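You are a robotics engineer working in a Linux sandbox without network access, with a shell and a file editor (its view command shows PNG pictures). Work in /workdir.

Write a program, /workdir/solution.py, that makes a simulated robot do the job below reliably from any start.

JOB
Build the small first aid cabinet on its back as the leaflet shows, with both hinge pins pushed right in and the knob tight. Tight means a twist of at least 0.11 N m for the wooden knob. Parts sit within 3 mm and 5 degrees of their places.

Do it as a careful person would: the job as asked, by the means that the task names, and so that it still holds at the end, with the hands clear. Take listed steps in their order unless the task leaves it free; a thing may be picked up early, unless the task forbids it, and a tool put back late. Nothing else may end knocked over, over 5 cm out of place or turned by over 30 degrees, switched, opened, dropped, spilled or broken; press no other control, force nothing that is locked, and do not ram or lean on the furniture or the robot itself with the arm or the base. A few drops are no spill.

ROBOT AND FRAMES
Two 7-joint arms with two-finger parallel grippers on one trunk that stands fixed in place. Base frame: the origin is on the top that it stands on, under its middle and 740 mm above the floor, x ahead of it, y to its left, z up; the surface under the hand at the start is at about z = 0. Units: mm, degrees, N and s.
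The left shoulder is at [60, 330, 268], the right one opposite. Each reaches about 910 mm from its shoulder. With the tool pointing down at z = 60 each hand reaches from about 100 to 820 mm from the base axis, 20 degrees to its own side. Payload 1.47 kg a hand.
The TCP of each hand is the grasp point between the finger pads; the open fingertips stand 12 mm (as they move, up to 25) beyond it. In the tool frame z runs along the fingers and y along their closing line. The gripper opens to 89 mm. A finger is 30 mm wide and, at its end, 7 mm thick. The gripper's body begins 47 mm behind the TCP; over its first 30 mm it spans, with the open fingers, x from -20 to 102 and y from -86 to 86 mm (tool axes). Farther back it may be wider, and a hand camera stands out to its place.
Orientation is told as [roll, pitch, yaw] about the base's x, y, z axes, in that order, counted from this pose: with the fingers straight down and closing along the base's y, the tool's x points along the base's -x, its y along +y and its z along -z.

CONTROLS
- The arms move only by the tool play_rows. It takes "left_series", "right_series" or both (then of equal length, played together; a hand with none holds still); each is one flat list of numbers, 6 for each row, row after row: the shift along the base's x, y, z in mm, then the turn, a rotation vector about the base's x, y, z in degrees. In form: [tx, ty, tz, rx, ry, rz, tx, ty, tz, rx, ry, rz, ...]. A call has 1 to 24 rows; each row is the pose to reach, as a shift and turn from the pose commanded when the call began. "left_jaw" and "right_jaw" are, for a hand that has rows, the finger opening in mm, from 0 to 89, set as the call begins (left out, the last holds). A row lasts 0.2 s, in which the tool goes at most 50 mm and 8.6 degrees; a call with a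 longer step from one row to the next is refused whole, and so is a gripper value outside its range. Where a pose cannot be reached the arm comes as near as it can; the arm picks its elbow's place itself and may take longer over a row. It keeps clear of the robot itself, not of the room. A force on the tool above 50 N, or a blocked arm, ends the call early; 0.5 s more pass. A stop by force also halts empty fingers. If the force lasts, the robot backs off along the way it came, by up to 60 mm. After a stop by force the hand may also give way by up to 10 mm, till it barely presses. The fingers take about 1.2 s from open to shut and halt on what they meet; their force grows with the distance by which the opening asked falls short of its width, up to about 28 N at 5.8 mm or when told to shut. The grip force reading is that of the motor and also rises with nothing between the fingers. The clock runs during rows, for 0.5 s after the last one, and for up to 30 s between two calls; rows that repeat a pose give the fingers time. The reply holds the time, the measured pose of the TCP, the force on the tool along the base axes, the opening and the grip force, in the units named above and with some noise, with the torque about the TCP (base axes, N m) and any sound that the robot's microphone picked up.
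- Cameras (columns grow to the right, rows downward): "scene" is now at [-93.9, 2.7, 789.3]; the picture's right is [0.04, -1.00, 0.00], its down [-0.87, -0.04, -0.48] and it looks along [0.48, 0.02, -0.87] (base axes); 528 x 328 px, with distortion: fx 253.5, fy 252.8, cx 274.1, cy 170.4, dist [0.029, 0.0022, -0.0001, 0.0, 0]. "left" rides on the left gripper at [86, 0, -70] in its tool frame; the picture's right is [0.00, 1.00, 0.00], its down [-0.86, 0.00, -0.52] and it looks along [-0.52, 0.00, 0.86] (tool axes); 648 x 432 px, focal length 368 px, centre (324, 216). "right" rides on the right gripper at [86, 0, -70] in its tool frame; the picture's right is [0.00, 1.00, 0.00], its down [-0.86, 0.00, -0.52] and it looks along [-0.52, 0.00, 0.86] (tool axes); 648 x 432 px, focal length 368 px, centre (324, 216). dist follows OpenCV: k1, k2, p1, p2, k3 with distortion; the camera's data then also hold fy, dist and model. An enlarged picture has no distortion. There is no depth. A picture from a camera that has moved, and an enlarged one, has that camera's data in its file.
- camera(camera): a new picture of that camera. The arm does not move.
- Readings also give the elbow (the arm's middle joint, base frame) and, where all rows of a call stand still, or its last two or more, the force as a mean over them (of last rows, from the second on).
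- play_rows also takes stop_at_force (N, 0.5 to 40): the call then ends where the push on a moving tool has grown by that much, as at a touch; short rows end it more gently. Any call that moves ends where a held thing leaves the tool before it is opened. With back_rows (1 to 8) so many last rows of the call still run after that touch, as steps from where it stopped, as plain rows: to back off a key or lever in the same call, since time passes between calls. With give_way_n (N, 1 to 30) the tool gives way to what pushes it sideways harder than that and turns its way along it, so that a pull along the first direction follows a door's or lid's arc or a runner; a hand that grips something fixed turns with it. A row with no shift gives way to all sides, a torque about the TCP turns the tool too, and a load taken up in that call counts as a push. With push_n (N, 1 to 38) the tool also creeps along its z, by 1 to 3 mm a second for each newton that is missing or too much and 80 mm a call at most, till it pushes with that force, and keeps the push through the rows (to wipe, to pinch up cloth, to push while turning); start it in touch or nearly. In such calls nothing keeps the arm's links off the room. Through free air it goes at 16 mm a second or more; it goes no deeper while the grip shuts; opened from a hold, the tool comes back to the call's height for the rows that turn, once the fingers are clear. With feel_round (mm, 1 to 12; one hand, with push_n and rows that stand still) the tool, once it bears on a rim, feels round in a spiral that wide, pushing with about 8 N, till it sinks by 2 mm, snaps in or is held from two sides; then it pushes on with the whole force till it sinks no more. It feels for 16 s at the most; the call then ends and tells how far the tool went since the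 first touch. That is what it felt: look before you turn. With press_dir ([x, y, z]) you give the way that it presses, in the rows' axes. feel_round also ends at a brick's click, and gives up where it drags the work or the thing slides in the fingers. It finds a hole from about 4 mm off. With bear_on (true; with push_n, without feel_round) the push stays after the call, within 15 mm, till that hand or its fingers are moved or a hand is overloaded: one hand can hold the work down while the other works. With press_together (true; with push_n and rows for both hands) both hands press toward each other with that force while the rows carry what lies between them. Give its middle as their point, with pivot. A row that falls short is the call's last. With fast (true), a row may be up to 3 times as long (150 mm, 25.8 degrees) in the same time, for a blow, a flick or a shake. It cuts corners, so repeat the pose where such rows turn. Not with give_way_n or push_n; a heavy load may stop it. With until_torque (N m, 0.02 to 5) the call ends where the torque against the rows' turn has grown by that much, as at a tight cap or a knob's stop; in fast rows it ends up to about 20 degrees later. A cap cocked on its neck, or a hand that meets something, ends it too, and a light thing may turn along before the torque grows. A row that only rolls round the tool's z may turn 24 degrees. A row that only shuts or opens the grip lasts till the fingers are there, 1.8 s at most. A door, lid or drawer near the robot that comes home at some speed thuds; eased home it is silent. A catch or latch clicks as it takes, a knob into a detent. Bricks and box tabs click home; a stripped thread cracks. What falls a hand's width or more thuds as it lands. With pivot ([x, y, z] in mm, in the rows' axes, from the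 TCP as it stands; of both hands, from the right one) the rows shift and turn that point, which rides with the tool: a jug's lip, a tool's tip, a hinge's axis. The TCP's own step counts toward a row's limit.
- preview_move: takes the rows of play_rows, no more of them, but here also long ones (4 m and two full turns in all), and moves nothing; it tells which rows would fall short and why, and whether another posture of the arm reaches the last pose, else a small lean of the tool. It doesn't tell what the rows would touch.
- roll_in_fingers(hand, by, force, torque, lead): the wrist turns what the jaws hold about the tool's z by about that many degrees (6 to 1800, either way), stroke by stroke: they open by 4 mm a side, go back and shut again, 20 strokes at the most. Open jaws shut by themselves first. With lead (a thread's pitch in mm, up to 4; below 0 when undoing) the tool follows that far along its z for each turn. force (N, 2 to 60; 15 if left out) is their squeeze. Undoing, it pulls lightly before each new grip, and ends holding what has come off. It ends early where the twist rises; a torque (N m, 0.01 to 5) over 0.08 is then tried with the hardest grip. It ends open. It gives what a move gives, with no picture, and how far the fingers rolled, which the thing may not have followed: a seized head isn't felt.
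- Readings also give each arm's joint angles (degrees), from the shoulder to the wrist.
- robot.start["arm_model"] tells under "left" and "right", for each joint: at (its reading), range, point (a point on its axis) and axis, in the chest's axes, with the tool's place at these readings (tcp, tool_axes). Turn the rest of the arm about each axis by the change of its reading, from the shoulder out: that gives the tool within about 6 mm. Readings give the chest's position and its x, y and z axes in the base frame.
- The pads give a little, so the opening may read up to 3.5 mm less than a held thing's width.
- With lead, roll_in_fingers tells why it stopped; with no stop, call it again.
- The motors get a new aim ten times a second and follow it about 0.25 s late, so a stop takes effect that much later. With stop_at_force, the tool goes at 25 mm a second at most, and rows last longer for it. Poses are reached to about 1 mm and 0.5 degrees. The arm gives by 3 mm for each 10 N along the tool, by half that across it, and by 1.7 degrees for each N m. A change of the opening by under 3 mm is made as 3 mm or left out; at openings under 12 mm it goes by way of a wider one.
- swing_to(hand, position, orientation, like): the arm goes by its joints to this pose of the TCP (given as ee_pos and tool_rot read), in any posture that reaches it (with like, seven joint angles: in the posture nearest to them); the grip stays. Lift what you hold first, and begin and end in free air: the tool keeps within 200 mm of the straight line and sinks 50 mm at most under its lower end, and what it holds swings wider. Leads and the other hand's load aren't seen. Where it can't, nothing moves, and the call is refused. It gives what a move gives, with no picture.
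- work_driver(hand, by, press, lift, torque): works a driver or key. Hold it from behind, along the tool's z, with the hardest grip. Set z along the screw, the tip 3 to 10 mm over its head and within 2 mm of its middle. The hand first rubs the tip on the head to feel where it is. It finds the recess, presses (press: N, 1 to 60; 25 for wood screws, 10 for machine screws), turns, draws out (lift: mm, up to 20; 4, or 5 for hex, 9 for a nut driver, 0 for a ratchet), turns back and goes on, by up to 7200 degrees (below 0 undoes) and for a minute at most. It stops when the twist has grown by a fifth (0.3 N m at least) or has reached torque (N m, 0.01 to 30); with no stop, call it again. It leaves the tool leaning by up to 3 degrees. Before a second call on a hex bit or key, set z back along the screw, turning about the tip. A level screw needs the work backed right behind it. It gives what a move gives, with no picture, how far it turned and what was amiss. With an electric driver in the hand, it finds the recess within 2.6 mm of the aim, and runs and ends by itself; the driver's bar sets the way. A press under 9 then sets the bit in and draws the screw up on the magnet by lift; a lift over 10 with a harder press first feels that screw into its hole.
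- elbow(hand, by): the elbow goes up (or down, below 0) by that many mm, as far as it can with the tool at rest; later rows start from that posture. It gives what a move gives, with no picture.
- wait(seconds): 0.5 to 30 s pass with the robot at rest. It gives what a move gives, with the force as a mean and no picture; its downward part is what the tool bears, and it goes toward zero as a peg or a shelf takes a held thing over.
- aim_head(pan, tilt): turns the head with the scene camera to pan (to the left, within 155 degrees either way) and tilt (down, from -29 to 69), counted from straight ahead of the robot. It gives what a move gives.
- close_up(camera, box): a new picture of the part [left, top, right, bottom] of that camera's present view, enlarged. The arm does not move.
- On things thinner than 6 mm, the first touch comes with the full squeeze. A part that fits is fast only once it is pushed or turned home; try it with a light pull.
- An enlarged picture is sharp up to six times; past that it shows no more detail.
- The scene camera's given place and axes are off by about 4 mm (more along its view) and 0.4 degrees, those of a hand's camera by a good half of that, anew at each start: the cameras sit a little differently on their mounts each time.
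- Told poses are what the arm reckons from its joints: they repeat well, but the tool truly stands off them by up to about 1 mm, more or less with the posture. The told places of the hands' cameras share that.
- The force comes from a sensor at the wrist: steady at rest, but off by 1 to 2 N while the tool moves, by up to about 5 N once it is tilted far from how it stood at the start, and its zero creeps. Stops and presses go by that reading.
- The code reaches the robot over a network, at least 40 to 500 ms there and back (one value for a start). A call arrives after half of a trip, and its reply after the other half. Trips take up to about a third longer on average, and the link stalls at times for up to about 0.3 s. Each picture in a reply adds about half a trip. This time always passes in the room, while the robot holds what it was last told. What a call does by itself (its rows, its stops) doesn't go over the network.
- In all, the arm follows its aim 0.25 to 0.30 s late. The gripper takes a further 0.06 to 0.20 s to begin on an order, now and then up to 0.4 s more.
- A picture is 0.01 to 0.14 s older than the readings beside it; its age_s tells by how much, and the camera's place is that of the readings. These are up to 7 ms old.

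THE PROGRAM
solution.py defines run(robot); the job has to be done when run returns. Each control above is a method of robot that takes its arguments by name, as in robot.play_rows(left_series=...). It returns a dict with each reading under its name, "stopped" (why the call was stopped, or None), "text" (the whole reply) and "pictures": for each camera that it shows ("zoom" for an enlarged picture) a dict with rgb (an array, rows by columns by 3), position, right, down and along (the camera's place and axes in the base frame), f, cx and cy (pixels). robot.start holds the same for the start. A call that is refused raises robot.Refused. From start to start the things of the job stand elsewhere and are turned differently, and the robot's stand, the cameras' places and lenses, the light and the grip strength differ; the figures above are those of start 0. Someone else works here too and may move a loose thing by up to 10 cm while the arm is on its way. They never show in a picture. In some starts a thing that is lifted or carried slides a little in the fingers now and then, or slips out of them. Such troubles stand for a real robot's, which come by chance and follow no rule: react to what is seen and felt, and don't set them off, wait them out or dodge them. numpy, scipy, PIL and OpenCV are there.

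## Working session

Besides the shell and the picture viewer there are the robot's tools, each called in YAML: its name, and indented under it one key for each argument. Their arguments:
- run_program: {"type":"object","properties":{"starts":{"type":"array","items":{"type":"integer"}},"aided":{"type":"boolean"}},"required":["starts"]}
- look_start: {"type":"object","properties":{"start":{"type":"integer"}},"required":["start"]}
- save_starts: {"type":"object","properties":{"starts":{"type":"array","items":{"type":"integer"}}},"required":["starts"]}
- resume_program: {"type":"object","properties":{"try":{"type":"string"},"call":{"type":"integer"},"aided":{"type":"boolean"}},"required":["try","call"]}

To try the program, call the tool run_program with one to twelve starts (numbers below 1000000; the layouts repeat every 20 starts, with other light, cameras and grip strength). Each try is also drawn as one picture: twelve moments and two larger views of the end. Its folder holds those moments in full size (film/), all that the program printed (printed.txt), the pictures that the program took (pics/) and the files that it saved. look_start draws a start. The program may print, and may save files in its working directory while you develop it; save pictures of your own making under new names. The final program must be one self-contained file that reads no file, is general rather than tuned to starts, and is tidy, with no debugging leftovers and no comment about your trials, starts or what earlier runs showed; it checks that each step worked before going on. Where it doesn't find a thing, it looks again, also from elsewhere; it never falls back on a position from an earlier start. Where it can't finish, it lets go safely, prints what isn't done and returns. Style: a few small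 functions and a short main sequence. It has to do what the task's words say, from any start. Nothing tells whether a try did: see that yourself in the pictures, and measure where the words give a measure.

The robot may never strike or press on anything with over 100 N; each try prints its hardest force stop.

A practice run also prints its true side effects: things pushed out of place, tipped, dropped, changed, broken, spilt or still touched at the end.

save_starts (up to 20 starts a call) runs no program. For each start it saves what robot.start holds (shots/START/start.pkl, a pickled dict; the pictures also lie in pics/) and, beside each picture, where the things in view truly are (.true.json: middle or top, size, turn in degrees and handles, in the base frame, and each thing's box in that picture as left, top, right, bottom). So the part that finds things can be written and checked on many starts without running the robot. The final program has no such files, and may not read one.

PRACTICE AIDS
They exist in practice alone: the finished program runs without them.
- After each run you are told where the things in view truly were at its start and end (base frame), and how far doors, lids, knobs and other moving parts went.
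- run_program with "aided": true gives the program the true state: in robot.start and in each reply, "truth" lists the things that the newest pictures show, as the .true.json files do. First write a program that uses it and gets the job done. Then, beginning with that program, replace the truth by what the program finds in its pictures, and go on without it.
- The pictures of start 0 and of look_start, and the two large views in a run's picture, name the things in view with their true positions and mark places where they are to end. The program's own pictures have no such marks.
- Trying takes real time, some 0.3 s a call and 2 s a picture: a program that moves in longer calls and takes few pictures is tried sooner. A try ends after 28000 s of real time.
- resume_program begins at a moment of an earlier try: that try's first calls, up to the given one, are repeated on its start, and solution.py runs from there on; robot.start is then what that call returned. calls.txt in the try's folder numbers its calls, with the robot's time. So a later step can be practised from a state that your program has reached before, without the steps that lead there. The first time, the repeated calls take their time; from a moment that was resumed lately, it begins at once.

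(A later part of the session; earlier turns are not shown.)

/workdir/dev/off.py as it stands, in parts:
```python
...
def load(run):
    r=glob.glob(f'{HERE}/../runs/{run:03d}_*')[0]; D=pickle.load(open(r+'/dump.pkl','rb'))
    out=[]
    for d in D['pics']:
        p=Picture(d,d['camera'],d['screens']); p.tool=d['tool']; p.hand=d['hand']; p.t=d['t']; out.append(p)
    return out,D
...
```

run_program:
  starts: [66,69,74,75,76,78]
  aided: true

```text
start 66: the program ran to its end; ended at 1841 s after 853 calls; force stops 0; side effects: none; picture: runs/055_start66/film.png
truly, at the start (base frame, mm): cabinet back panel middle [399.0, 51.0, 6.0], turned -81.0 degrees; hinge side middle [398.0, 303.0, 47.0], turned -180.0 degrees; plain side middle [398.0, 252.0, 41.0], turned -180.0 degrees; end board middle [397.0, 472.0, 46.0], turned -90.0 degrees; grooved shelf middle [397.0, 384.0, 42.0], turned -90.0 degrees; end board middle [397.0, 428.0, 46.0], turned -90.0 degrees; grooved shelf middle [397.0, 340.0, 42.0], turned -90.0 degrees; divider middle [355.0, -398.0, 30.0], turned 13.0 degrees; guard rail middle [177.0, 169.0, 6.0], turned 11.0 degrees; guard rail middle [186.0, -141.0, 6.0], turned -4.0 degrees; guard rail middle [222.0, -31.0, 6.0], turned 1.0 degrees; glazed cabinet door middle [374.0, -243.0, 30.0], turned -178.0 degrees; hinge pin middle [218.0, -429.0, 13.0], turned -77.0 degrees; hinge pin middle [262.0, -419.0, 13.0], turned -77.0 degrees; wooden knob middle [486.0, -386.0, 15.0], turned -99.0 degrees; board stand middle [397.0, 362.0, 15.0], turned -90.0 degrees
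truly, at the end (base frame, mm): cabinet back panel middle [398.0, 52.0, 6.0], turned -81.0 degrees; hinge side middle [309.0, 37.0, 45.0], turned -81.0 degrees; plain side middle [481.0, 65.0, 40.0], turned 99.0 degrees; end board middle [419.0, -73.0, 45.0], turned -81.0 degrees; grooved shelf middle [406.0, 10.0, 41.0], turned 99.0 degrees; end board middle [379.0, 176.0, 45.0], turned -81.0 degrees; grooved shelf middle [392.0, 93.0, 41.0], turned -81.0 degrees; divider middle [399.0, 51.0, 37.0], turned 99.0 degrees; guard rail middle [394.0, 67.0, 72.0], turned 100.0 degrees; guard rail middle [381.0, 150.0, 72.0], turned -80.0 degrees; guard rail middle [408.0, -15.0, 72.0], turned -80.0 degrees; glazed cabinet door middle [390.0, 48.0, 90.0], turned -81.0 degrees; wooden knob middle [467.0, 60.0, 105.0], turned -171.0 degrees; red knob middle [305.0, 565.0, 16.0], turned -90.0 degrees; pin block middle [301.0, -410.0, 8.0], turned -77.0 degrees; short glazing bead middle [415.0, 560.0, 9.0], turned -90.0 degrees
end 1840.6 156 pics

start 69: the program ran to its end; ended at 2226 s after 1147 calls; force stops 0; side effects: none; picture: runs/055_start69/film.png
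truly, at the start (base frame, mm): cabinet back panel middle [367.0, 45.0, 6.0], turned -88.0 degrees; hinge side middle [339.0, 307.0, 47.0], turned 168.0 degrees; plain side middle [328.0, 257.0, 41.0], turned 168.0 degrees; end board middle [373.0, 472.0, 46.0], turned -102.0 degrees; grooved shelf middle [355.0, 386.0, 42.0], turned -102.0 degrees; end board middle [364.0, 429.0, 46.0], turned -102.0 degrees; grooved shelf middle [346.0, 343.0, 42.0], turned -102.0 degrees; divider middle [367.0, -418.0, 30.0], turned -13.0 degrees; guard rail middle [141.0, 31.0, 6.0], turned 10.0 degrees; guard rail middle [193.0, -109.0, 6.0], turned 2.0 degrees; guard rail middle [239.0, 28.0, 6.0], turned 4.0 degrees; glazed cabinet door middle [360.0, -238.0, 30.0], turned 180.0 degrees; hinge pin middle [231.0, -387.0, 13.0], turned -103.0 degrees; hinge pin middle [275.0, -397.0, 13.0], turned -103.0 degrees; wooden knob middle [496.0, -374.0, 15.0], turned -109.0 degrees; board stand middle [351.0, 365.0, 15.0], turned -102.0 degrees
truly, at the end (base frame, mm): cabinet back panel middle [366.0, 35.0, 6.0], turned -85.0 degrees; hinge side middle [276.0, 27.0, 46.0], turned -85.0 degrees; plain side middle [449.0, 44.0, 40.0], turned 95.0 degrees; end board middle [378.0, -90.0, 45.0], turned -84.0 degrees; grooved shelf middle [370.0, -6.0, 41.0], turned 96.0 degrees; end board middle [355.0, 161.0, 45.0], turned -84.0 degrees; grooved shelf middle [363.0, 78.0, 41.0], turned -84.0 degrees; divider middle [367.0, 36.0, 37.0], turned 95.0 degrees; guard rail middle [356.0, 135.0, 72.0], turned 96.0 degrees; guard rail middle [364.0, 52.0, 72.0], turned -84.0 degrees; guard rail middle [371.0, -32.0, 72.0], turned 96.0 degrees; glazed cabinet door middle [358.0, 33.0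, 90.0], turned -85.0 degrees; wooden knob middle [435.0, 40.0, 105.0], turned 169.0 degrees; red knob middle [305.0, 565.0, 16.0], turned -90.0 degrees; pin block middle [313.0, -406.0, 8.0], turned -103.0 degrees; short glazing bead middle [415.0, 560.0, 9.0], turned -90.0 degrees
847 TROUBLE the rail slipped out of the fingers
998 TROUBLE no hand can bring the rail from where it lies
1068 TROUBLE the fingers missed the rail
1620 TROUBLE the pin does not go in
1684 TROUBLE the hinge pin does not get through
end 2221.7 199 pics

start 74: the program ran to its end; ended at 1623 s after 898 calls; force stops 0; side effects: none; picture: runs/055_start74/film.png
truly, at the start (base frame, mm): cabinet back panel middle [367.0, 15.0, 6.0], turned -89.0 degrees; hinge side middle [379.0, 295.0, 47.0], turned 173.0 degrees; plain side middle [373.0, 245.0, 41.0], turned 173.0 degrees; end board middle [398.0, 463.0, 46.0], turned -97.0 degrees; grooved shelf middle [388.0, 376.0, 42.0], turned -97.0 degrees; end board middle [393.0, 420.0, 46.0], turned -97.0 degrees; grooved shelf middle [383.0, 332.0, 42.0], turned -97.0 degrees; divider middle [313.0, -399.0, 30.0], turned 4.0 degrees; guard rail middle [179.0, 126.0, 6.0], turned 13.0 degrees; guard rail middle [158.0, -70.0, 6.0], turned 16.0 degrees; guard rail middle [230.0, 29.0, 6.0], turned -4.0 degrees; glazed cabinet door middle [360.0, -238.0, 30.0], turned 180.0 degrees; hinge pin middle [218.0, -406.0, 13.0], turned -86.0 degrees; wooden knob middle [539.0, -319.0, 15.0], turned -88.0 degrees; board stand middle [385.0, 354.0, 15.0], turned -97.0 degrees; leaflet middle [630.0, 2.0, 133.0], turned -89.0 degrees
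truly, at the end (base frame, mm): cabinet back panel middle [366.0, 16.0, 6.0], turned -89.0 degrees; hinge side middle [276.0, 15.0, 46.0], turned -90.0 degrees; plain side middle [450.0, 17.0, 40.0], turned 91.0 degrees; end board middle [368.0, -110.0, 45.0], turned -89.0 degrees; grooved shelf middle [367.0, -26.0, 41.0], turned 91.0 degrees; end board middle [366.0, 142.0, 45.0], turned -89.0 degrees; grooved shelf middle [367.0, 58.0, 41.0], turned -89.0 degrees; divider middle [367.0, 16.0, 37.0], turned 90.0 degrees; guard rail middle [366.0, 31.0, 72.0], turned 91.0 degrees; guard rail middle [365.0, 115.0, 72.0], turned -89.0 degrees; guard rail middle [366.0, -52.0, 72.0], turned 91.0 degrees; glazed cabinet door middle [357.0, 14.0, 90.0], turned -90.0 degrees; wooden knob middle [435.0, 15.0, 105.0], turned 11.0 degrees; red knob middle [305.0, 565.0, 16.0], turned -90.0 degrees; pin block middle [260.0, -403.0, 8.0], turned -86.0 degrees; short glazing bead middle [415.0, 560.0, 9.0], turned -90.0 degrees
853 TROUBLE no hand can bring the rail from where it lies
end 1622.8 160 pics

start 75: the program ran to its end; ended at 3456 s after 1674 calls; force stops 0; side effects: none; picture: runs/055_start75/film.png
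truly, at the start (base frame, mm): cabinet back panel middle [381.0, 24.0, 6.0], turned -92.0 degrees; hinge side middle [299.0, 302.0, 47.0], turned -166.0 degrees; plain side middle [311.0, 253.0, 41.0], turned -166.0 degrees; grooved shelf middle [280.0, 381.0, 42.0], turned -76.0 degrees; end board middle [270.0, 424.0, 46.0], turned -76.0 degrees; grooved shelf middle [290.0, 339.0, 42.0], turned -76.0 degrees; divider middle [318.0, -431.0, 30.0], turned -7.0 degrees; guard rail middle [178.0, 103.0, 6.0], turned 17.0 degrees; guard rail middle [150.0, -81.0, 6.0], turned -9.0 degrees; guard rail middle [242.0, 36.0, 6.0], turned 9.0 degrees; glazed cabinet door middle [360.0, -238.0, 30.0], turned 180.0 degrees; hinge pin middle [224.0, -419.0, 13.0], turned -97.0 degrees; wooden knob middle [538.0, -359.0, 15.0], turned -100.0 degrees; board stand middle [285.0, 360.0, 15.0], turned -76.0 degrees; leaflet middle [620.0, 159.0, 133.0], turned -90.0 degrees; door rest middle [360.0, -245.0, 9.0], turned 0.0 degrees
truly, at the end (base frame, mm): cabinet back panel middle [380.0, 31.0, 6.0], turned -95.0 degrees; hinge side middle [291.0, 39.0, 46.0], turned -95.0 degrees; plain side middle [464.0, 24.0, 40.0], turned 85.0 degrees; end board middle [371.0, -94.0, 45.0], turned -95.0 degrees; grooved shelf middle [378.0, -11.0, 41.0], turned 85.0 degrees; grooved shelf middle [384.0, 73.0, 41.0], turned -95.0 degrees; divider middle [381.0, 31.0, 37.0], turned 85.0 degrees; guard rail middle [382.0, 47.0, 72.0], turned 85.0 degrees; guard rail middle [389.0, 131.0, 72.0], turned -95.0 degrees; guard rail middle [376.0, -37.0, 72.0], turned 85.0 degrees; glazed cabinet door middle [377.0, 32.0, 90.0], turned -95.0 degrees; hinge pin middle [321.0, -168.0, 5.0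], turned 95.0 degrees; wooden knob middle [538.0, -359.0, 15.0], turned -100.0 degrees; red knob middle [305.0, 565.0, 16.0], turned -90.0 degrees; pin block middle [263.0, -424.0, 8.0], turned -97.0 degrees; short glazing bead middle [415.0, 560.0, 9.0], turned -90.0 degrees
1125 TROUBLE no hand can bring the rail from where it lies
1575 TROUBLE the hinge pin is not in its place
1814 TROUBLE the pin does not go in
2269 TROUBLE the fingers missed the hinge pin
2398 TROUBLE the fingers missed the hinge pin
2583 TROUBLE no hand can bring the hinge pin from where it lies
2707 TROUBLE the fingers missed the hinge pin
2822 TROUBLE the fingers missed the hinge pin
3049 TROUBLE no hand can bring the hinge pin from where it lies
3159 TROUBLE the fingers missed the hinge pin
3266 TROUBLE the fingers missed the hinge pin
3345 TROUBLE the hinge pin is not where it was seen
3441 TROUBLE the fingers missed the hinge pin
3441 TROUBLE the fingers missed the hinge pin
Stopped: the fingers missed the hinge pin. Not done: hinge pin, knob, door check.
end 3453.7 293 pics

start 76: the program ran to its end; ended at 1926 s after 879 calls; force stops 0; side effects: none; picture: runs/055_start76/film.png
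truly, at the start (base frame, mm): cabinet back panel middle [392.0, 34.0, 6.0], turned -96.0 degrees; hinge side middle [334.0, 290.0, 47.0], turned -174.0 degrees; plain side middle [339.0, 240.0, 41.0], turned -174.0 degrees; end board middle [317.0, 459.0, 46.0], turned -84.0 degrees; grooved shelf middle [326.0, 371.0, 42.0], turned -84.0 degrees; end board middle [321.0, 415.0, 46.0], turned -84.0 degrees; grooved shelf middle [330.0, 327.0, 42.0], turned -84.0 degrees; divider middle [323.0, -438.0, 30.0], turned 0.0 degrees; guard rail middle [132.0, 8.0, 6.0], turned -15.0 degrees; guard rail middle [193.0, -103.0, 6.0], turned 5.0 degrees; guard rail middle [240.0, 72.0, 6.0], turned 4.0 degrees; glazed cabinet door middle [373.0, -250.0, 30.0], turned 180.0 degrees; hinge pin middle [228.0, -438.0, 13.0], turned -90.0 degrees; wooden knob middle [432.0, -385.0, 15.0], turned -77.0 degrees; board stand middle [328.0, 349.0, 15.0], turned -84.0 degrees; leaflet middle [629.0, 20.0, 133.0], turned -90.0 degrees
truly, at the end (base frame, mm): cabinet back panel middle [392.0, 35.0, 6.0], turned -96.0 degrees; hinge side middle [302.0, 44.0, 46.0], turned -96.0 degrees; plain side middle [475.0, 27.0, 40.0], turned 84.0 degrees; end board middle [380.0, -90.0, 45.0], turned -96.0 degrees; grooved shelf middle [388.0, -7.0, 41.0], turned 84.0 degrees; end board middle [405.0, 161.0, 45.0], turned -95.0 degrees; grooved shelf middle [397.0, 77.0, 41.0], turned -95.0 degrees; divider middle [392.0, 36.0, 37.0], turned 84.0 degrees; guard rail middle [402.0, 135.0, 72.0], turned 85.0 degrees; guard rail middle [393.0, 51.0, 72.0], turned -95.0 degrees; guard rail middle [385.0, -32.0, 72.0], turned 85.0 degrees; glazed cabinet door middle [384.0, 34.0, 90.0], turned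 -96.0 degrees; wooden knob middle [461.0, 26.0, 105.0], turned -173.0 degrees; red knob middle [305.0, 565.0, 16.0], turned -90.0 degrees; pin block middle [268.0, -438.0, 8.0], turned -90.0 degrees; short glazing bead middle [415.0, 560.0, 9.0], turned -90.0 degrees
end 1921.1 156 pics

start 78: the program ran to its end; ended at 1614 s after 919 calls; force stops 0; side effects: none; picture: runs/055_start78/film.png
truly, at the start (base frame, mm): cabinet back panel middle [379.0, 20.0, 6.0], turned -94.0 degrees; hinge side middle [379.0, 281.0, 47.0], turned 163.0 degrees; plain side middle [364.0, 233.0, 41.0], turned 163.0 degrees; end board middle [430.0, 443.0, 46.0], turned -107.0 degrees; grooved shelf middle [404.0, 359.0, 42.0], turned -107.0 degrees; end board middle [417.0, 401.0, 46.0], turned -107.0 degrees; grooved shelf middle [391.0, 317.0, 42.0], turned -107.0 degrees; divider middle [321.0, -445.0, 30.0], turned -20.0 degrees; guard rail middle [162.0, 142.0, 6.0], turned 19.0 degrees; guard rail middle [170.0, -32.0, 6.0], turned 21.0 degrees; guard rail middle [245.0, 36.0, 6.0], turned 0.0 degrees; glazed cabinet door middle [360.0, -238.0, 30.0], turned 180.0 degrees; hinge pin middle [190.0, -396.0, 13.0], turned -110.0 degrees; hinge pin middle [232.0, -412.0, 13.0], turned -110.0 degrees; wooden knob middle [503.0, -406.0, 15.0], turned -52.0 degrees; board stand middle [397.0, 338.0, 15.0], turned -107.0 degrees
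truly, at the end (base frame, mm): cabinet back panel middle [379.0, 21.0, 6.0], turned -94.0 degrees; hinge side middle [288.0, 28.0, 45.0], turned -94.0 degrees; plain side middle [462.0, 15.0, 40.0], turned 86.0 degrees; end board middle [369.0, -105.0, 45.0], turned -94.0 degrees; grooved shelf middle [376.0, -21.0, 41.0], turned 86.0 degrees; end board middle [388.0, 147.0, 45.0], turned -94.0 degrees; grooved shelf middle [382.0, 63.0, 41.0], turned -94.0 degrees; divider middle [379.0, 21.0, 37.0], turned 86.0 degrees; guard rail middle [385.0, 121.0, 72.0], turned 86.0 degrees; guard rail middle [379.0, 37.0, 72.0], turned -94.0 degrees; guard rail middle [373.0, -47.0, 72.0], turned 86.0 degrees; glazed cabinet door middle [368.0, 22.0, 90.0], turned -94.0 degrees; hinge pin middle [289.0, 157.0, 84.0], turned 84.0 degrees; hinge pin middle [270.0, -100.0, 84.0], turned -93.0 degrees; wooden knob middle [446.0, 16.0, 105.0], turned -134.0 degrees; red knob middle [305.0, 565.0, 16.0], turned -90.0 degrees
835 TROUBLE no hand can bring the rail from where it lies
end 1609.8 160 pics
```

```bash
cd /workdir/dev; W=175 ./lg 55 75 1385 1580 "FIT|offset|TROUBLE|>>|INHAND|LIKE|STOP" | grep -v "cand" | cut -c1-150 | head -90
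```

```text
 1423.0 INHAND hinge pin 113 [-10.4 0.1 0.3] tilt 1
 1423.0 FIT refit joined pic 113 moved [0.84 0.55 0.2 -0.01 -0.02 -0.23] like 0.58 -> [385.28 24.82 12.92 -0.01 -0.02 -92.16]
 1430.5 offset hinge pin [42.92 0.35 0.08 0.3 0. -0.09] feed
 1432.4 r n=4 touch=3.5 goal [280.99 -172.1 105. 0.3 9.8 -92.2] err [0.38 -0.07 0.17 -0. 0. 0.] F [-0.8 0.6 0.1] M [-0.1 -0.14 -0.03] w 11.9 q7 -69.8 
 1432.4 INHAND hinge pin 114 [-10.7 -0.3 0.1] tilt 1
 1432.4 FIT refit joined pic 114 moved [0.11 -0. 0.06 0. -0. -0.] like 0.89 -> [385.27 24.71 12.79 0. -0. -92.16]
 1432.4 offset hinge pin [38.21 0.29 0.18 0.3 0. -0.09] feed
 1434.7 r n=4 touch=3.5 goal [281.09 -167.5 105.1 0.3 9.8 -92.2] err [5. 0.01 0.46 -0. 0. 0.] F [-0.8 0.5 0.1] M [-0.09 -0.13 -0.04] w 11.9 q7 -69.8 S
 1434.7 INHAND hinge pin 115 [-10.7 -0.3 0.5] tilt 1
 1434.7 FIT refit joined pic 115 moved [-0.13 -0. 0.06 0. -0. -0.] like 0.89 -> [385.27 24.84 12.79 0. -0. -92.16]
 1434.7 offset hinge pin [38.34 0.29 -0.22 0.3 0. -0.09] feed
 1445.9 INHAND hinge pin 116 [-10.5 0.6 0.5] tilt 1
 1445.9 FIT refit joined pic 116 moved [-0.49 -0.63 0.14 -0. -0.01 -0.02] like 0.59 -> [384.66 25.35 12.86 -0. -0.01 -92.18]
 1453.4 offset hinge pin [42.86 -0. 2.22 0. 0.1 -0.02] feed
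 1455.3 r n=4 touch=3.5 goal [280.09 -171.5 107.1 -0. 9.9 -92.2] err [0.58 0.64 0.61 0. -0. -0.] F [-0.6 0.3 0.] M [-0.09 -0.12 -0.02] w 11.9 q7 -69.2
 1455.3 INHAND hinge pin 117 [-11.4 -0. 0.5] tilt 1
 1455.3 FIT refit joined pic 117 moved [0.56 0. 0.08 -0. -0. 0.] like 0.89 -> [384.64 24.79 12.8 -0. -0. -92.18]
 1455.3 offset hinge pin [37.97 0.63 2.72 0. 0.1 -0.02] feed
 1457.6 r n=4 touch=3.5 goal [280.89 -167.2 107.6 -0. 9.9 -92.2] err [4.98 -0.1 0.56 0. -0. -0.] F [-0.5 0.4 0.] M [-0.09 -0.09 -0.02] w 11.9 q7 -69.2
 1457.6 INHAND hinge pin 118 [-11.4 0.1 0.8] tilt 1
 1457.6 FIT refit joined pic 118 moved [0.1 0. 0. -0. 0. 0.] like 0.89 -> [384.64 24.7 12.73 -0. 0. -92.18]
 1457.6 offset hinge pin [37.88 0.52 2.42 0. 0.1 -0.02] feed
 1469.3 INHAND hinge pin 119 [-11.2 -0.1 1.2] tilt 1
 1469.3 FIT refit joined pic 119 moved [-0.52 0.01 0.07 -0. -0. -0.04] like 0.57 -> [384.67 25.22 12.79 -0. -0. -92.22]
 1476.8 offset hinge pin [42.83 0.09 -2.42 0.3 0. 0.07] feed
 1478.6 INHAND hinge pin 120 [-11. -0.1 0.4] tilt 1
 1478.6 FIT refit joined pic 120 moved [0.18 0. 0.09 -0. -0. -0.] like 0.89 -> [384.67 25.04 12.81 -0. -0. -92.22]
 1478.6 offset hinge pin [37.96 -0.19 -2.12 0.3 0. 0.07] feed
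 1481.0 r n=4 touch=3.5 goal [279.89 -166.8 102.8 0.3 9.8 -92.1] err [4.63 0.38 0.7 -0. 0.1 -0.] F [-0.4 0.3 0.2] M [-0.06 -0.08 -0.03] w 11.9 q7 -68.
 1481.0 INHAND hinge pin 121 [-10.7 -0.5 0.4] tilt 2
 1481.0 FIT refit joined pic 121 moved [-0.57 0. 0.11 -0.01 -0. 0.] like 0.89 -> [384.69 25.61 12.83 -0.01 -0. -92.22]
 1481.0 offset hinge pin [38.18 0.19 -2.18 0.3 0.1 0.07] feed
 1492.3 INHAND hinge pin 122 [-11. 0.2 1.8] tilt 6
 1492.3 FIT refit joined pic 122 moved [-0.06 0.07 -0. 0. 0. -0.16] like 0.57 -> [384.76 25.67 12.72 0. 0. -92.38]
 1499.7 offset hinge pin [43.43 0.96 -0.22 0.3 0. 0.12] feed
 1501.5 INHAND hinge pin 123 [-11.6 -0. 2.1] tilt 6
 1501.5 FIT refit joined pic 123 moved [0.56 0. 0.14 -0.01 -0. 0.] like 0.89 -> [384.74 25.11 12.86 -0.01 -0. -92.37]
 1501.5 offset hinge pin [37.86 1.1 0.18 0.2 0. 0.14] feed
 1504.0 r n=4 touch=3.5 goal [280.81 -166.4 105.1 0.2 9.8 -92.2] err [3.2 -0.28 0.35 0.1 -0. 0.] F [-0.6 0.6 0.] M [-0.12 -0.1 -0.02] w 11.9 q7 -67.7 
 1504.0 INHAND hinge pin 124 [-10.8 0.2 2.3] tilt 7
 1504.0 FIT refit joined pic 124 moved [-1.85 -0. -0.01 0. 0. -0.] like 0.89 -> [384.82 26.96 12.72 0. 0. -92.38]
 1504.0 offset hinge pin [37.93 0.87 -0.02 0.3 0. 0.12] feed
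 1515.6 INHAND hinge pin 125 [-10.5 -0.1 2.9] tilt 8
 1515.6 FIT refit joined pic 125 moved [0.12 0.16 0.05 0. 0. -0.46] like 0.57 -> [384.97 26.84 12.78 0. 0. -92.84]
 1523.0 offset hinge pin [43.38 -1.14 0.56 -0.1 0.2 0.06] feed
 1524.9 INHAND hinge pin 126 [-10.4 0.1 2.2] tilt 8
 1524.9 FIT refit joined pic 126 moved [0.34 0. 0.13 -0. -0. 0.] like 0.89 -> [384.96 26.5 12.85 -0. -0. -92.84]
 1524.9 offset hinge pin [37.89 -0.89 1. -0.1 0.3 0.05] feed
 1527.5 INHAND hinge pin 127 [-11.4 0.5 2.5] tilt 8
 1527.5 FIT refit joined pic 127 moved [0.01 0. 0.12 -0. -0. 0.] like 0.89 -> [384.96 26.5 12.84 -0. -0. -92.84]
 1527.5 offset hinge pin [32.93 -0.54 1.74 -0.1 0.4 0.05] feed
 1530.0 INHAND hinge pin 128 [-11.3 0.5 3.2] tilt 9
 1530.0 FIT refit joined pic 128 moved [0.14 0. -0.17 -0. 0. 0.] like 0.92 -> [384.95 26.35 12.55 -0. 0. -92.83]
 1530.0 offset hinge pin [27.62 -0.81 1. -0.1 0.3 0.05] feed
 1532.8 INHAND hinge pin 129 [-11. 0.3 3.6] tilt 9
 1532.8 FIT refit joined pic 129 moved [-0.09 0. -0.29 0. 0.01 0.] like 0.75 -> [384.96 26.45 12.43 0. 0.01 -92.83]
 1532.8 offset hinge pin [22.41 -0.87 1.6 -0.1 0.3 0.05] feed
 1535.5 INHAND hinge pin 130 [-10.5 0.2 4.] tilt 10
 1535.5 FIT refit joined pic 130 moved [0.02 -0.01 -0.36 0.01 0.01 -0.] like 0.73 -> [384.95 26.42 12.37 0.01 0.01 -92.84]
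 1535.5 offset hinge pin [17.89 -0.98 1.2 -0.1 0.3 0.05] feed
 1538.2 INHAND hinge pin 131 [-10.4 0. 5.] tilt 12
 1538.2 FIT refit joined pic 131 moved [-1.07 -0.01 -0.14 0.01 0. -0.] like 0.75 -> [385. 27.49 12.59 0.01 0. -92.84]
 1538.2 offset hinge pin [13.86 -1.02 1.2 -0.1 0.3 0.06] feed
 1541.0 r n=4 touch=3.5 goal [278.65 -139.21 106. -0.1 10.1 -92.8] err [0.54 0.58 0.2 0. -0. 0.] F [-0.5 0.7 0.6] M [-0.09 -0.11 -0.02] w 11.6 q7 -63.
 1541.0 INHAND hinge pin 132 [-10. 0.2 4.9] tilt 13
 1541.0 FIT refit joined pic 132 moved [-0.05 -0.01 -0.11 0.01 0. -0.] like 0.65 -> [384.99 27.55 12.62 0.01 0. -92.84]
 1541.0 offset hinge pin [9.49 -0.42 1.3 -0.1 0.3 0.06] feed
 1543.7 r n=4 touch=3.5 goal [279.45 -134.81 106.1 -0.1 10.1 -92.8] err [0.73 0.19 0.94 0. -0. 0.] F [-0.4 0.5 0.8] M [-0.07 -0.1 -0.03] w 11.6 q7 -62
 1543.7 INHAND hinge pin 133 [-10.9 -0.2 5.1] tilt 13
 1543.7 FIT refit joined pic 133 moved [0.13 -0.01 -0.17 0.01 0. -0.] like 0.58 -> [384.98 27.42 12.56 0.01 0. -92.85]
 1543.7 offset hinge pin [5.25 -0.21 2.1 -0.1 0.3 0.07] feed
 1546.4 INHAND hinge pin 134 [-10.3 0.1 5.6] tilt 13
 1546.4 FIT refit joined pic 134 moved [-0.16 -0.01 -0.24 0.02 0. -0.01] like 0.64 -> [384.98 27.58 12.49 0.02 0. -92.85]
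 1546.4 offset hinge pin [0.8 0.29 2.6 -0.1 0.3 0.07] feed
 1557.9 offset None [5.03 -0.24 -0.27 -0.1 0.3 0.05] feed
 1559.7 FIT refit joined pic 135 moved [-0.38 -0.01 -0.12 0.01 0. -0.] like 0.74 -> [384.99 27.96 12.6 0.01 0. -92.86]
 1559.7 offset None [0.32 -0.25 0.03 -0. 0.3 0.06] feed
 1562.3 FIT refit joined pic 136 moved [0.11 -0.01 -0.27 0.02 0.01 -0.01] like 0.75 -> [384.97 27.85 12.45 0.02 0.01 -92.87]
 1562.3 offset None [-4.48 -0.35 -0.47 -0. 0.3 0.07] feed
 1568.3 >> check right hinge pin
 1572.1 FIT refit joined pic 137 moved [0.36 -0.18 -0.22 -0.01 0.03 -0.1] like 0.85 -> [384.77 27.5 12.5 -0.01 0.03 -92.96]
 1572.1 FIT check PIN pic 137 moved [0.46 -0.94 0.17 -0. 0. 0.01] like 0.00 -> [279.71 -107.71 84.89 0. 0. -92.95]
 1572.1 LIKE PIN 137 0.02
 1575.2 FIT refit joined pic 138 moved [0.05 0.28 -0.03 0. 0. -0.11] like 0.33 -> [385.05 27.44 12.7 0. 0. -93.07]
 1575.2 FIT check PIN pic 138 moved [-1.06 -0.09 -0.04 0. 0.03 -0.21] like 0.05 -> [280.66 -106.1 84.69 -0. 0.03 -93.28]
 1575.2 LIKE PIN 138 0.18
 1575.2 TROUBLE the hinge pin is not in its place
```

```bash
cd /workdir/dev; W=175 ./lg 55 75 1130 1385 "FIT|offset|TROUBLE|>>|INHAND door|LIKE|STOP" | grep -v "cand" | cut -c1-150 | tail -42;  python3 - <<'EOF'
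import pickle
D=pickle.load(open('/workdir/runs/055_start75/dump.pkl','rb')); last=None
for n,p in enumerate(D['pics'][:140]):
    t={x['name']:(x['centre'],x['yaw'],x['tilt']) for x in p['truth'] or []}
    r=[t.get(k) for k in ('cabinet back panel','hinge side','glazed cabinet door')]
    if n>92 and r!=last and r[0]: print(n,round(p['t']),r); last=r
EOF
```

```text
 1173.6 FIT glimpses RAIL pic 103 moved [-1.24 1.12 0.23 0.09 0.45 -0.44] like 0.45 -> [258.19 15.76 102.23 0.08 0.45 98.69]
 1173.6 FIT glimpses RAIL pic 103 moved [1.24 -1.12 0.23 -0.09 -0.45 -0.44] like 0.45 -> [258.19 15.76 102.23 -0.08 -0.45 -81.31]
 1173.6 FIT glimpses RAIL pic 103 moved [0.09 1.18 -2.84 0.03 1.98 0.26] like 0.45 -> [251.92 49.06 99.16 0.04 1.98 99.39]
 1173.6 FIT glimpses RAIL pic 103 moved [-0.09 -1.18 -2.84 -0.03 -1.98 0.26] like 0.45 -> [251.92 49.06 99.16 -0.04 -1.98 -80.61]
 1173.6 FIT glimpses RAIL pic 103 moved [-3.19 -0.07 -3.04 0.92 -0.67 1.24] like 0.89 -> [387.91 119.29 98.96 0.91 -0.68 -2.33]
 1173.6 FIT glimpses RAIL pic 103 moved [3.19 0.07 -3.04 -0.92 0.67 1.24] like 0.89 -> [387.91 119.29 98.96 -0.91 0.68 177.67]
 1173.6 FIT glimpses RAIL pic 103 moved [6.1 0.46 -12.28 -4.24 -0.41 0.91] like 0.89 -> [382.98 41. 89.72 -4.24 -0.38 178.08]
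 1173.6 FIT glimpses RAIL pic 103 moved [-6.1 -0.46 -12.28 4.24 0.41 0.91] like 0.89 -> [382.98 41. 89.72 4.24 0.38 -1.92]
 1187.0 >> take left rail
 1199.2 FIT straddle RAIL pic 104 moved [1.07 -0.32 -0.1 0. 0. -0.25] like 0.94 -> [216.35 32.1 11.9 0. 0. -81.83]
 1229.2 >> insert left
 1232.4 FIT refit joined pic 105 moved [1.24 0.06 0.44 -0. 0.08 -0.26] like 0.94 -> [381.3 24.83 13.17 -0. 0.08 -92.44]
 1232.4 offset rail [22.03 -2.66 22.07 -0. 0. 0.24] touch_down
 1235.3 offset rail [-0.02 0.3 21.67 -0. 0. 0.24] touch_down
 1239.3 l n=17 touch=2 goal [378.3 -38.8 98.23 0. -0.1 177.8] err [0.09 0.5 5.37 0. -0.1 -0.] F [-1.4 -0.9 0.5] M [0.16 -0.26 -0.01] w 11.9 q7 48.8 ST
 1239.3 offset rail [-0.12 -0.2 -0.63 -0. 0.1 0.24] touch_down
 1242.4 offset rail [-0.05 -0.1 -5.2 0. 0.1 -0.16] probe
 1242.4 offset rail [-0.05 -0.1 6.8 0. 0.1 -0.16] insert
 1244.2 offset rail [0.48 -0.3 -0.5 -0.1 0. -0.16] insert
 1248.3 >> check left rail
 1252.2 FIT refit joined pic 106 moved [0.21 -0.15 0.63 -0.04 0.06 -0.02] like 0.94 -> [381.13 24.63 13.36 -0.04 0.06 -92.47]
 1252.2 FIT check RAIL pic 106 moved [0. 0.14 0.7 0. -0.05 -0.21] like 0.00 -> [378.21 -43.17 79.43 0. -0.05 -2.68]
 1252.2 LIKE RAIL 106 0.99
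 1261.5 >> find right door
 1267.5 >> take right door
 1280.4 FIT straddle DOOR pic 108 moved [0.15 -0.66 0.17 0.02 0.02 0.08] like 0.69 -> [360.54 -244.69 30.16 0.02 0.02 -179.78]
 1313.3 INHAND door 109 [2.1 -5.9 -6.9] tilt 0
 1313.3 FIT refit joined pic 109 moved [-1.73 3.18 -0.06 -0. -0. 0.26] like 0.32 -> [384.38 26.22 12.67 -0. -0. -92.21]
 1313.3 offset door [1.74 -3.31 26.14 -0. -0.38 -0.19] touch_down
 1317.0 offset door [0.24 0.21 25.84 -0.1 0.12 -0.19] touch_down
 1321.1 r n=19 touch=5 goal [402.6 25.1 103.96 -0.1 0.1 -92.4] err [-0.44 0.46 12.04 0.1 0. -0.] F [-0.4 0.7 -1.6] M [0.13 -0.14 0.04] w 66.0 q7 -32.9
 1321.1 offset door [-0.18 0.73 6.04 0. 0.12 -0.19] touch_down
 1331.2 r n=9 touch=2 goal [370.85 19.91 149.6 14. 2.9 -91.4] err [-2.9 0.23 -0.21 0.01 0.07 -0.12] F [-0.6 1.6 -2.8] M [-0.03 -0.09 -0.11] w 66.0 q7 
 1337.8 r n=5 touch=4 goal [384.4 25.3 112.8 -0.3 -0.1 -91.8] err [0.59 0.4 3. 0.3 0.1 0.] F [-0.5 0.7 -2.4] M [-0.11 -0.09 0.] w 66.0 q7 -32.5 STOP5 
 1337.8 offset door [1.36 0.47 -0.2 -0. 0.02 0.41] fit_door
 1341.8 >> check right door
 1345.1 FIT refit joined pic 110 moved [0.53 0.39 -0.17 0.02 -0.02 0.28] like 0.78 -> [384.75 25.67 12.56 0.02 -0.02 -91.93]
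 1345.1 FIT check DOOR pic 110 moved [-0.29 -0. -0.23 0.02 -0.14 -0.05] like 0.93 -> [384.76 25.96 90.49 0.02 -0.14 -91.98]
 1345.1 LIKE DOOR 110 0.96
 1355.8 >> find right hinge pin
 1363.5 >> take right hinge pin
 1372.2 FIT straddle PIN pic 112 moved [-0.41 -0.14 -0.17 0. 0. 0.01] like 0.98 -> [177.21 -425.63 12.8 0. 0. -96.93]
93 949 [([381.0, 24.0, 6.0], -92.0, 0), ([291.0, 28.0, 46.0], -92.0, 0), ([360.0, -238.0, 30.0], 180.0, 0)]
94 968 [([381.0, 25.0, 6.0], -92.0, 0), ([291.0, 29.0, 46.0], -92.0, 0), ([360.0, -238.0, 30.0], 180.0, 0)]
109 1315 [([381.0, 25.0, 6.0], -92.0, 0), ([291.0, 29.0, 46.0], -92.0, 0), ([393.0, 22.0, 110.0], -93.0, 0)]
110 1345 [([381.0, 24.0, 6.0], -92.0, 0), ([291.0, 27.0, 46.0], -92.0, 0), ([379.0, 24.0, 90.0], -92.0, 0)]
114 1432 [([381.0, 24.0, 6.0], -92.0, 0), ([291.0, 28.0, 46.0], -92.0, 0), ([379.0, 24.0, 90.0], -92.0, 0)]
117 1455 [([381.0, 24.0, 6.0], -92.0, 0), ([291.0, 29.0, 46.0], -92.0, 0), ([378.0, 24.0, 90.0], -92.0, 0)]
120 1479 [([381.0, 25.0, 6.0], -92.0, 0), ([291.0, 29.0, 46.0], -92.0, 0), ([378.0, 24.0, 90.0], -92.0, 0)]
121 1481 [([381.0, 25.0, 6.0], -93.0, 0), ([291.0, 29.0, 46.0], -93.0, 0), ([379.0, 24.0, 90.0], -93.0, 0)]
124 1504 [([381.0, 26.0, 6.0], -93.0, 0), ([291.0, 31.0, 46.0], -93.0, 0), ([379.0, 26.0, 90.0], -93.0, 0)]
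127 1528 [([381.0, 26.0, 6.0], -93.0, 0), ([291.0, 31.0, 46.0], -93.0, 0), ([378.0, 26.0, 90.0], -93.0, 0)]
130 1536 [([381.0, 26.0, 6.0], -93.0, 0), ([291.0, 31.0, 46.0], -93.0, 1), ([378.0, 26.0, 90.0], -93.0, 0)]
131 1538 [([381.0, 26.0, 6.0], -93.0, 0), ([291.0, 31.0, 46.0], -93.0, 0), ([378.0, 27.0, 90.0], -93.0, 0)]
135 1560 [([381.0, 26.0, 6.0], -93.0, 0), ([291.0, 31.0, 46.0], -93.0, 0), ([379.0, 27.0, 90.0], -93.0, 0)]
```

```bash
cd /workdir/dev; cat > /tmp/st3.py <<'EOF'
import pickle,glob,sys,numpy as np,os,re
np.set_printoptions(precision=1,suppress=True,linewidth=200,sign=' ')
rows=[]
for d in sorted(glob.glob('/workdir/runs/0[345]*_start*')):
    if not os.path.exists(d+'/dump.pkl'): continue
    try: D=pickle.load(open(d+'/dump.pkl','rb'))
    except Exception as e: continue
    P=D['pics']
    for f in D['fits']:
      if f['who']=='refit' and P[f['n']]['part']=='door' and len(P)>90:
        t={x['name']:x for x in P[f['n']]['truth'] or []}
        if 'hinge side' not in t or 'cabinet back panel' not in t: continue
        R=f['T'][:3,:3]; c=np.array(t['cabinet back panel']['centre'])
        rows.append(np.r_[((f['guess'][:3,3]-c)@R)[:2],((f['T'][:3,3]-c)@R)[:2],f['like']])
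r=np.array(rows); print(len(r),r.mean(0),r.std(0),abs(r).max(0)); print(r[abs(r[:,:4]).max(1)>1.8])
EOF
python3 /tmp/st3.py; W=175 ./lg 55 75 1815 2400 "FIT strad|TROUBLE|>>|HUNTED|jaw|STOP" | cut -c1-170 | tail -32
```

```text
70 [-0.4 -0.  -0.6  0.1  0.2] [ 0.6  0.7  0.7  0.7  0. ] [ 1.8  1.8  3.   3.3  0.3]
[[-0.8 -0.6 -3.   0.1  0.2]
 [-1.3  1.8 -1.2 -0.2  0.2]
 [-0.8 -0.1 -2.2 -1.5  0.2]
 [-1.8 -0.2 -2.  -1.   0.2]
 [-0.4 -0.6 -2.   0.3  0.2]
 [ 0.4  0.1 -1.3  3.3  0.3]]
 2049.9 r n=1 {'right_jaw': 0.0} goal [278. -109.3 138.5 -0.1 0.1 -93.8] err [0.01 -0.1 -0. -0. 0. 0.] F [-0.5 0.4 1.] M [-0.05 -0.1 -0.01] w 11.9 q7 -45.4 
 2064.3 r n=4 touch=3.5 goal [273.75 -152.81 103.4 -0.3 0.1 -93.7] err [2.22 -0.41 -0.3 -0.1 0.1 0.1] F [-1.5 0.5 0.9] M [0. -0.12 0.04] w 11.9 q7 -50.7 STOP4 by as much 
 2072.3 r n=4 touch=3.5 goal [273.55 -140.31 102.8 -0.3 0.2 -93.7] err [4.07 0.31 0.42 -0.1 -0. 0.1] F [-1.4 1. 1.3] M [-0.07 -0.09 0.02] w 11.9 q7 -49.5 STOP3 by as much
 2082.2 r n=1 {'right_jaw': 0.0} goal [277.2 -109.7 137.5 -0.3 0.2 -93.7] err [0.1 0.01 0. 0. -0. -0.] F [-0.6 0.6 0.9] M [-0.08 -0.09 -0.01] w 11.9 q7 -45.7 
 2093.7 r n=4 touch=3.5 goal [276.05 -157.71 105.9 0.5 0.1 -94.2] err [2.62 -0.36 -0.49 0. 0.1 -0.1] F [-0.6 0.4 0.7] M [-0.05 -0.11 -0.01] w 11.9 q7 -50.2 STOP4 by as mu
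 2096.1 r n=4 touch=3.5 goal [275.85 -155.31 105.4 0.5 0.2 -94.3] err [4.72 -0.3 -0.48 0. 0. -0.] F [-0.5 0.5 0.6] M [-0.06 -0.09 0.] w 11.9 q7 -50.2 STOP3 by as much as 
 2105.5 r n=1 {'right_jaw': 0.0} goal [278.2 -108.6 138.6 0. 0.1 -93.8] err [0.11 -0.09 -0.2 0. -0. 0.] F [-0.7 0.3 0.8] M [-0.05 -0.13 -0.01] w 11.9 q7 -45.1 
 2127.7 r n=4 touch=3.5 goal [272.78 -136.51 104.6 -0.4 -0.1 -94.3] err [0.58 0.06 0.4 0. -0. 0.1] F [-2.3 1. 0.6] M [0. -0.1 0.06] w 11.9 q7 -47.6 STOP4 by as much as wa
 2138.1 r n=4 touch=3.5 goal [274.28 -117.51 104.6 -0.5 -0.2 -94.2] err [2.61 -0.29 -0.11 0.1 0.1 -0.1] F [-1.4 -0.8 1.] M [-0.04 -0.1 0.01] w 11.9 q7 -45.4 STOP4 by as m
 2140.5 r n=1 {'right_jaw': 19.9} goal [273.8 -120.1 104.5 -0.4 -0.1 -94.3] err [-0. 0. -0.1 0. 0. -0.] F [-0.7 0.3 1.2] M [-0.03 -0.11 -0.01] w 20.4 q7 -45.4 
 2146.2 r n=1 {'right_jaw': 0.0} goal [274.5 -137.1 154.2 0. -0.2 -94.4] err [-0.11 0.09 -0.1 0. -0. 0.] F [-0.9 0.3 0.9] M [-0.04 -0.14 0.] w 0.0 q7 -47.2 
 2154.0 r n=4 touch=3.5 goal [275.38 -126.61 104.1 0. -0.2 -94.3] err [3.83 -0.39 0.39 -0. -0. -0.1] F [-0.7 0.3 1.] M [-0.04 -0.11 -0.01] w 0.0 q7 -46.3 STOP3 by as much
 2157.8 r n=1 {'right_jaw': 8.0} goal [274.7 -135.9 104.7 0. -0.2 -94.4] err [-0.1 -0.01 -0.2 0. -0. 0.] F [-0.6 0.2 0.8] M [-0.02 -0.1 -0.01] w 8.2 q7 -46.9 
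 2159.8 >> check right hinge pin
 2161.8 r n=1 {'right_jaw': 60.0} goal [274.8 -135.4 164.7 0. -0.2 -94.4] err [0.01 -0.1 -0.2 0. -0. 0.] F [-0.8 0.3 0.8] M [-0.05 -0.12 -0.01] w 59.2 q7 -47.1 
 2172.5 >> find right hinge pin
 2175.9 r n=1 {'right_jaw': 89.0} goal [310. -499.8 299.6 0. 0. -90.] err [0.1 -0.1 0.2 0.1 -0. -0.] F [-0.4 0.3 0.9] M [-0.04 -0.07 0.] w 88.7 q7 -124.0 
 2246.0 >> take right hinge pin
 2250.3 r n=1 {'right_jaw': 22.0} goal [317.3 -294.5 206.6 -0.1 21. -134.9] err [0.14 -0.07 -0.16 0. 0. -0.] F [-0.4 0.4 1.] M [-0.07 -0.04 -0.02] w 21.8 q7 -69.2 
 2259.5 FIT straddle PIN pic 208 moved [-0.8 1.37 -0.06 -0. -0. -0.65] like 0.99 -> [288.71 -159.21 12.95 -0. -0. 91.68]
 2267.3 r n=1 {'right_jaw': 0.0} goal [288.18 -141.22 32.95 -0. -0. 91.68] err [0.31 -0.43 2.85 -0.4 0.2 0.12] F [-0.6 0.6 6.7] M [-0.13 -0.13 -0.01] w 0.0 q7 119.2 
 2269.3 r n=1 {'right_jaw': 22.0} goal [288.6 -140.9 35.8 -0.4 0.2 91.8] err [-0.1 0.1 0.1 0.2 0.1 0.] F [-0.6 0.9 1.] M [-0.12 -0.11 -0.02] w 22.1 q7 119.1 
 2269.3 TROUBLE the fingers missed the hinge pin
 2287.7 r n=1 {'right_jaw': 89.0} goal [310.2 -500.1 300.7 0. -0.3 -90.] err [-0.1 0. -0.2 -0. -0. 0.] F [-0.7 0.5 1.3] M [-0.07 -0.1 -0.01] w 88.7 q7 -115.7 
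 2296.7 >> find right hinge pin
 2301.8 r n=1 {'right_jaw': 89.0} goal [386. 51.3 407.7 0. 21.2 -90.1] err [0.19 0.2 0.07 -0. -0. 0.] F [-0.3 0.5 1.2] M [-0.13 -0.04 -0.02] w 88.7 q7 -54.7 
 2375.8 >> take right hinge pin
 2380.1 r n=1 {'right_jaw': 22.0} goal [318. -294.2 206.2 -0.1 20.7 -135.2] err [0.07 -0.07 0.02 0.36 0.3 0.09] F [-0.4 0.5 0.9] M [-0.08 -0.04 -0.04] w 22.1 q7 -66.9 
 2389.1 FIT straddle PIN pic 219 moved [-1.32 1.26 -0.06 -0. 0. -0.88] like 0.99 -> [291.31 -159.56 12.93 -0. 0. 93.68]
 2396.7 r n=1 {'right_jaw': 0.0} goal [290.16 -141.6 32.93 -0. 0. 93.68] err [0.03 -1.05 2.77 -0.2 -0.1 -0.28] F [-0.5 0.7 7.5] M [-0.2 -0.08 -0.01] w 0.0 q7 120.2 
 2398.5 r n=1 {'right_jaw': 22.0} goal [291.2 -141.5 35.7 -0.2 -0.1 93.4] err [-0.09 0.11 0.2 0.2 -0. 0.] F [-0.6 1. 1.3] M [-0.12 -0.11 -0.01] w 22.1 q7 120.0 
 2398.5 TROUBLE the fingers missed the hinge pin
```

```bash
cd /workdir/dev; W=175 ./lg 55 75 1570 3500 "TROUBLE|>> (find|hunt|take)|HUNTED|no reach|FIT strad" | cut -c1-140 | awk '{k=$2" "$3; if(k!=p) print; p=k}' | head -60; W=175 ./lg 55 75 2500 2583 "PREVIEW" | head -3; echo; W=150 ./lg 55 69 1300 1760 "TROUBLE|INHAND hinge|STOP.*|>> " | grep -v "r n=" | awk 'NR%2==0 || /TROUBLE/' | head -30
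```

```text
 1575.2 TROUBLE the hinge pin is not in its place
 1593.9 >> hunt right hinge pin
 1617.4 HUNTED hinge pin [289.5 -156.7 6. 0. 0. 90.2] truth [([288.0, -168.0, 5.0], 90.0, 153)]
 1617.4 >> take right hinge pin
 1631.0 FIT straddle PIN pic 142 moved [0.62 0.87 0.04 -0. -0. 0.98] like 0.85 -> [288.6 -156.11 6.04 -0. -0. 91.15]
 1813.5 TROUBLE the pin does not go in
 1878.2 >> find right hinge pin
 1952.9 >> take right hinge pin
 1962.0 FIT straddle PIN pic 171 moved [0.24 0.27 -0.21 0. 0. 0.18] like 0.85 -> [222.25 -431.9 12.77 0. 0. -96.87]
 2172.5 >> find right hinge pin
 2246.0 >> take right hinge pin
 2259.5 FIT straddle PIN pic 208 moved [-0.8 1.37 -0.06 -0. -0. -0.65] like 0.99 -> [288.71 -159.21 12.95 -0. -0. 91.68]
 2269.3 TROUBLE the fingers missed the hinge pin
 2296.7 >> find right hinge pin
 2375.8 >> take right hinge pin
 2389.1 FIT straddle PIN pic 219 moved [-1.32 1.26 -0.06 -0. 0. -0.88] like 0.99 -> [291.31 -159.56 12.93 -0. 0. 93.68]
 2398.5 TROUBLE the fingers missed the hinge pin
 2424.8 >> hunt right hinge pin
 2469.5 HUNTED hinge pin [290.4 -156.2 1.3 0. 0. 95.] truth [([292.0, -170.0, 5.0], 96.0, 166)]
 2469.5 >> take right hinge pin
 2485.5 FIT straddle PIN pic 225 moved [-0.05 -0.9 0.04 -0. -0. 1.28] like 0.76 -> [291.31 -156.13 1.39 -0. -0. 96.29]
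 2491.3 TROUBLE the fingers met something beside the hinge pin
 2491.3 >> take right hinge pin
 2498.6 FIT straddle PIN pic 226 moved [0.41 -0.64 0.07 -0. -0. 1.04] like 0.67 -> [291.01 -155.7 1.41 -0. -0. 96.05]
 2504.3 TROUBLE the fingers met something beside the hinge pin
 2504.3 >> take right hinge pin
 2511.4 FIT straddle PIN pic 227 moved [0.97 -0.49 0.09 -0. -0. 1.24] like 0.90 -> [290.81 -155.15 1.44 -0. -0. 96.25]
 2517.4 TROUBLE the fingers met something beside the hinge pin
 2530.6 >> take left hinge pin
 2541.7 FIT straddle PIN pic 228 moved [-0.18 -0.33 0.01 -0. -0. 0.78] like 0.75 -> [290.75 -156.31 1.36 -0. -0. 95.79]
 2547.8 TROUBLE the fingers met something beside the hinge pin
 2547.8 >> take left hinge pin
 2559.6 FIT straddle PIN pic 229 moved [0.62 -0.07 0. 0. 0. 0.9] like 0.66 -> [290.42 -155.54 1.35 0. 0. 95.91]
 2565.6 TROUBLE the fingers met something beside the hinge pin
 2565.6 >> take left hinge pin
 2577.1 FIT straddle PIN pic 230 moved [0.94 -0.14 0.05 0. -0. 0.54] like 0.90 -> [290.46 -155.21 1.39 -0. -0. 95.56]
 2582.9 TROUBLE the fingers met something beside the hinge pin
 2582.9 TROUBLE no hand can bring the hinge pin from where it lies
 2610.3 >> find right hinge pin
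 2683.5 >> take right hinge pin
 2696.8 FIT straddle PIN pic 240 moved [-1.72 0.81 -0.07 -0. 0. -0.61] like 0.99 -> [291.67 -160.14 12.91 -0. 0. 96.44]
 2706.6 TROUBLE the fingers missed the hinge pin
 2730.7 >> find right hinge pin
 2798.6 >> take right hinge pin
 2812.1 FIT straddle PIN pic 249 moved [-1.84 0.99 -0.05 -0. -0. -0.33] like 0.99 -> [296.27 -160.08 12.94 -0. -0. 98.11]
 2821.9 TROUBLE the fingers missed the hinge pin
 2850.8 >> hunt right hinge pin
 2930.4 HUNTED hinge pin [300.3 -156.2 1.7 0. 0. 97.5] truth [([303.0, -169.0, 5.0], 96.0, 108)]
 2930.4 >> take right hinge pin
 2948.2 FIT straddle PIN pic 258 moved [0.26 -1.27 0.07 0. -0. -0.47] like 0.79 -> [301.53 -155.75 1.79 0. -0. 97.07]
 2954.2 TROUBLE the fingers met something beside the hinge pin
 2954.2 >> take right hinge pin
 2964.2 FIT straddle PIN pic 259 moved [0.73 -1.12 0.09 0. -0. -0.65] like 0.68 -> [301.32 -155.3 1.81 0. -0. 96.89]
 2969.9 TROUBLE the fingers met something beside the hinge pin
 2969.9 >> take right hinge pin
 2977.0 FIT straddle PIN pic 260 moved [0.98 -0.78 0.09 0. -0. -0.46] like 0.91 -> [300.96 -155.11 1.82 0. -0. 97.08]
 2982.8 TROUBLE the fingers met something beside the hinge pin
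 2995.7 >> take left hinge pin
 3007.4 FIT straddle PIN pic 261 moved [0.43 -0.95 0.02 0. -0. -1.02] like 0.76 -> [301.2 -155.63 1.75 0. -0. 96.52]
 3013.2 TROUBLE the fingers met something beside the hinge pin

 1350.7 INHAND hinge pin 119 [-12.3 -0.4 0.3] tilt 0
 1354.8 INHAND hinge pin 121 [-12.1 0.2 -0.] tilt 0
 1358.8 INHAND hinge pin 123 [-13.1 -0.4 0.5] tilt 0
 1362.9 INHAND hinge pin 125 [-12.8 0.2 -0.2] tilt 0
 1382.8 >> check right hinge pin
 1401.0 >> take right hinge pin
 1410.8 TROUBLE the fingers met something beside the hinge pin
 1410.8 >> take right hinge pin
 1488.8 INHAND hinge pin 134 [-12.2 0.6 2.7] tilt 1
 1492.9 INHAND hinge pin 136 [-11.6 -0.1 1.9] tilt 4
 1497.0 INHAND hinge pin 138 [-11.7 0.1 0.9] tilt 5
 1509.5 INHAND hinge pin 140 [-11.8 -0.2 0.7] tilt 6
 1519.7 INHAND hinge pin 142 [-11.9 0. 0.5] tilt 8
 1523.8 INHAND hinge pin 144 [-11.5 0.4 0.] tilt 10
 1536.0 INHAND hinge pin 146 [-11.4 -0.3 -0.4] tilt 10
 1546.3 INHAND hinge pin 148 [-11.2 0.3 -0.5] tilt 10
 1564.4 INHAND hinge pin 150 [-11.6 0.2 -0.4] tilt 11
 1576.3 INHAND hinge pin 152 [-11.8 0.3 -0.2] tilt 10
 1586.6 INHAND hinge pin 154 [-11.3 0.4 1.4] tilt 9
 1590.6 INHAND hinge pin 156 [-12.2 0.6 1.4] tilt 9
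 1602.9 INHAND hinge pin 158 [-11.9 0.6 1.1] tilt 10
 1612.9 INHAND hinge pin 160 [-11.2 0.2 1.2] tilt 10
 1619.9 TROUBLE the pin does not go in
 1683.5 TROUBLE the hinge pin does not get through
 1728.3 >> take right hinge pin
```

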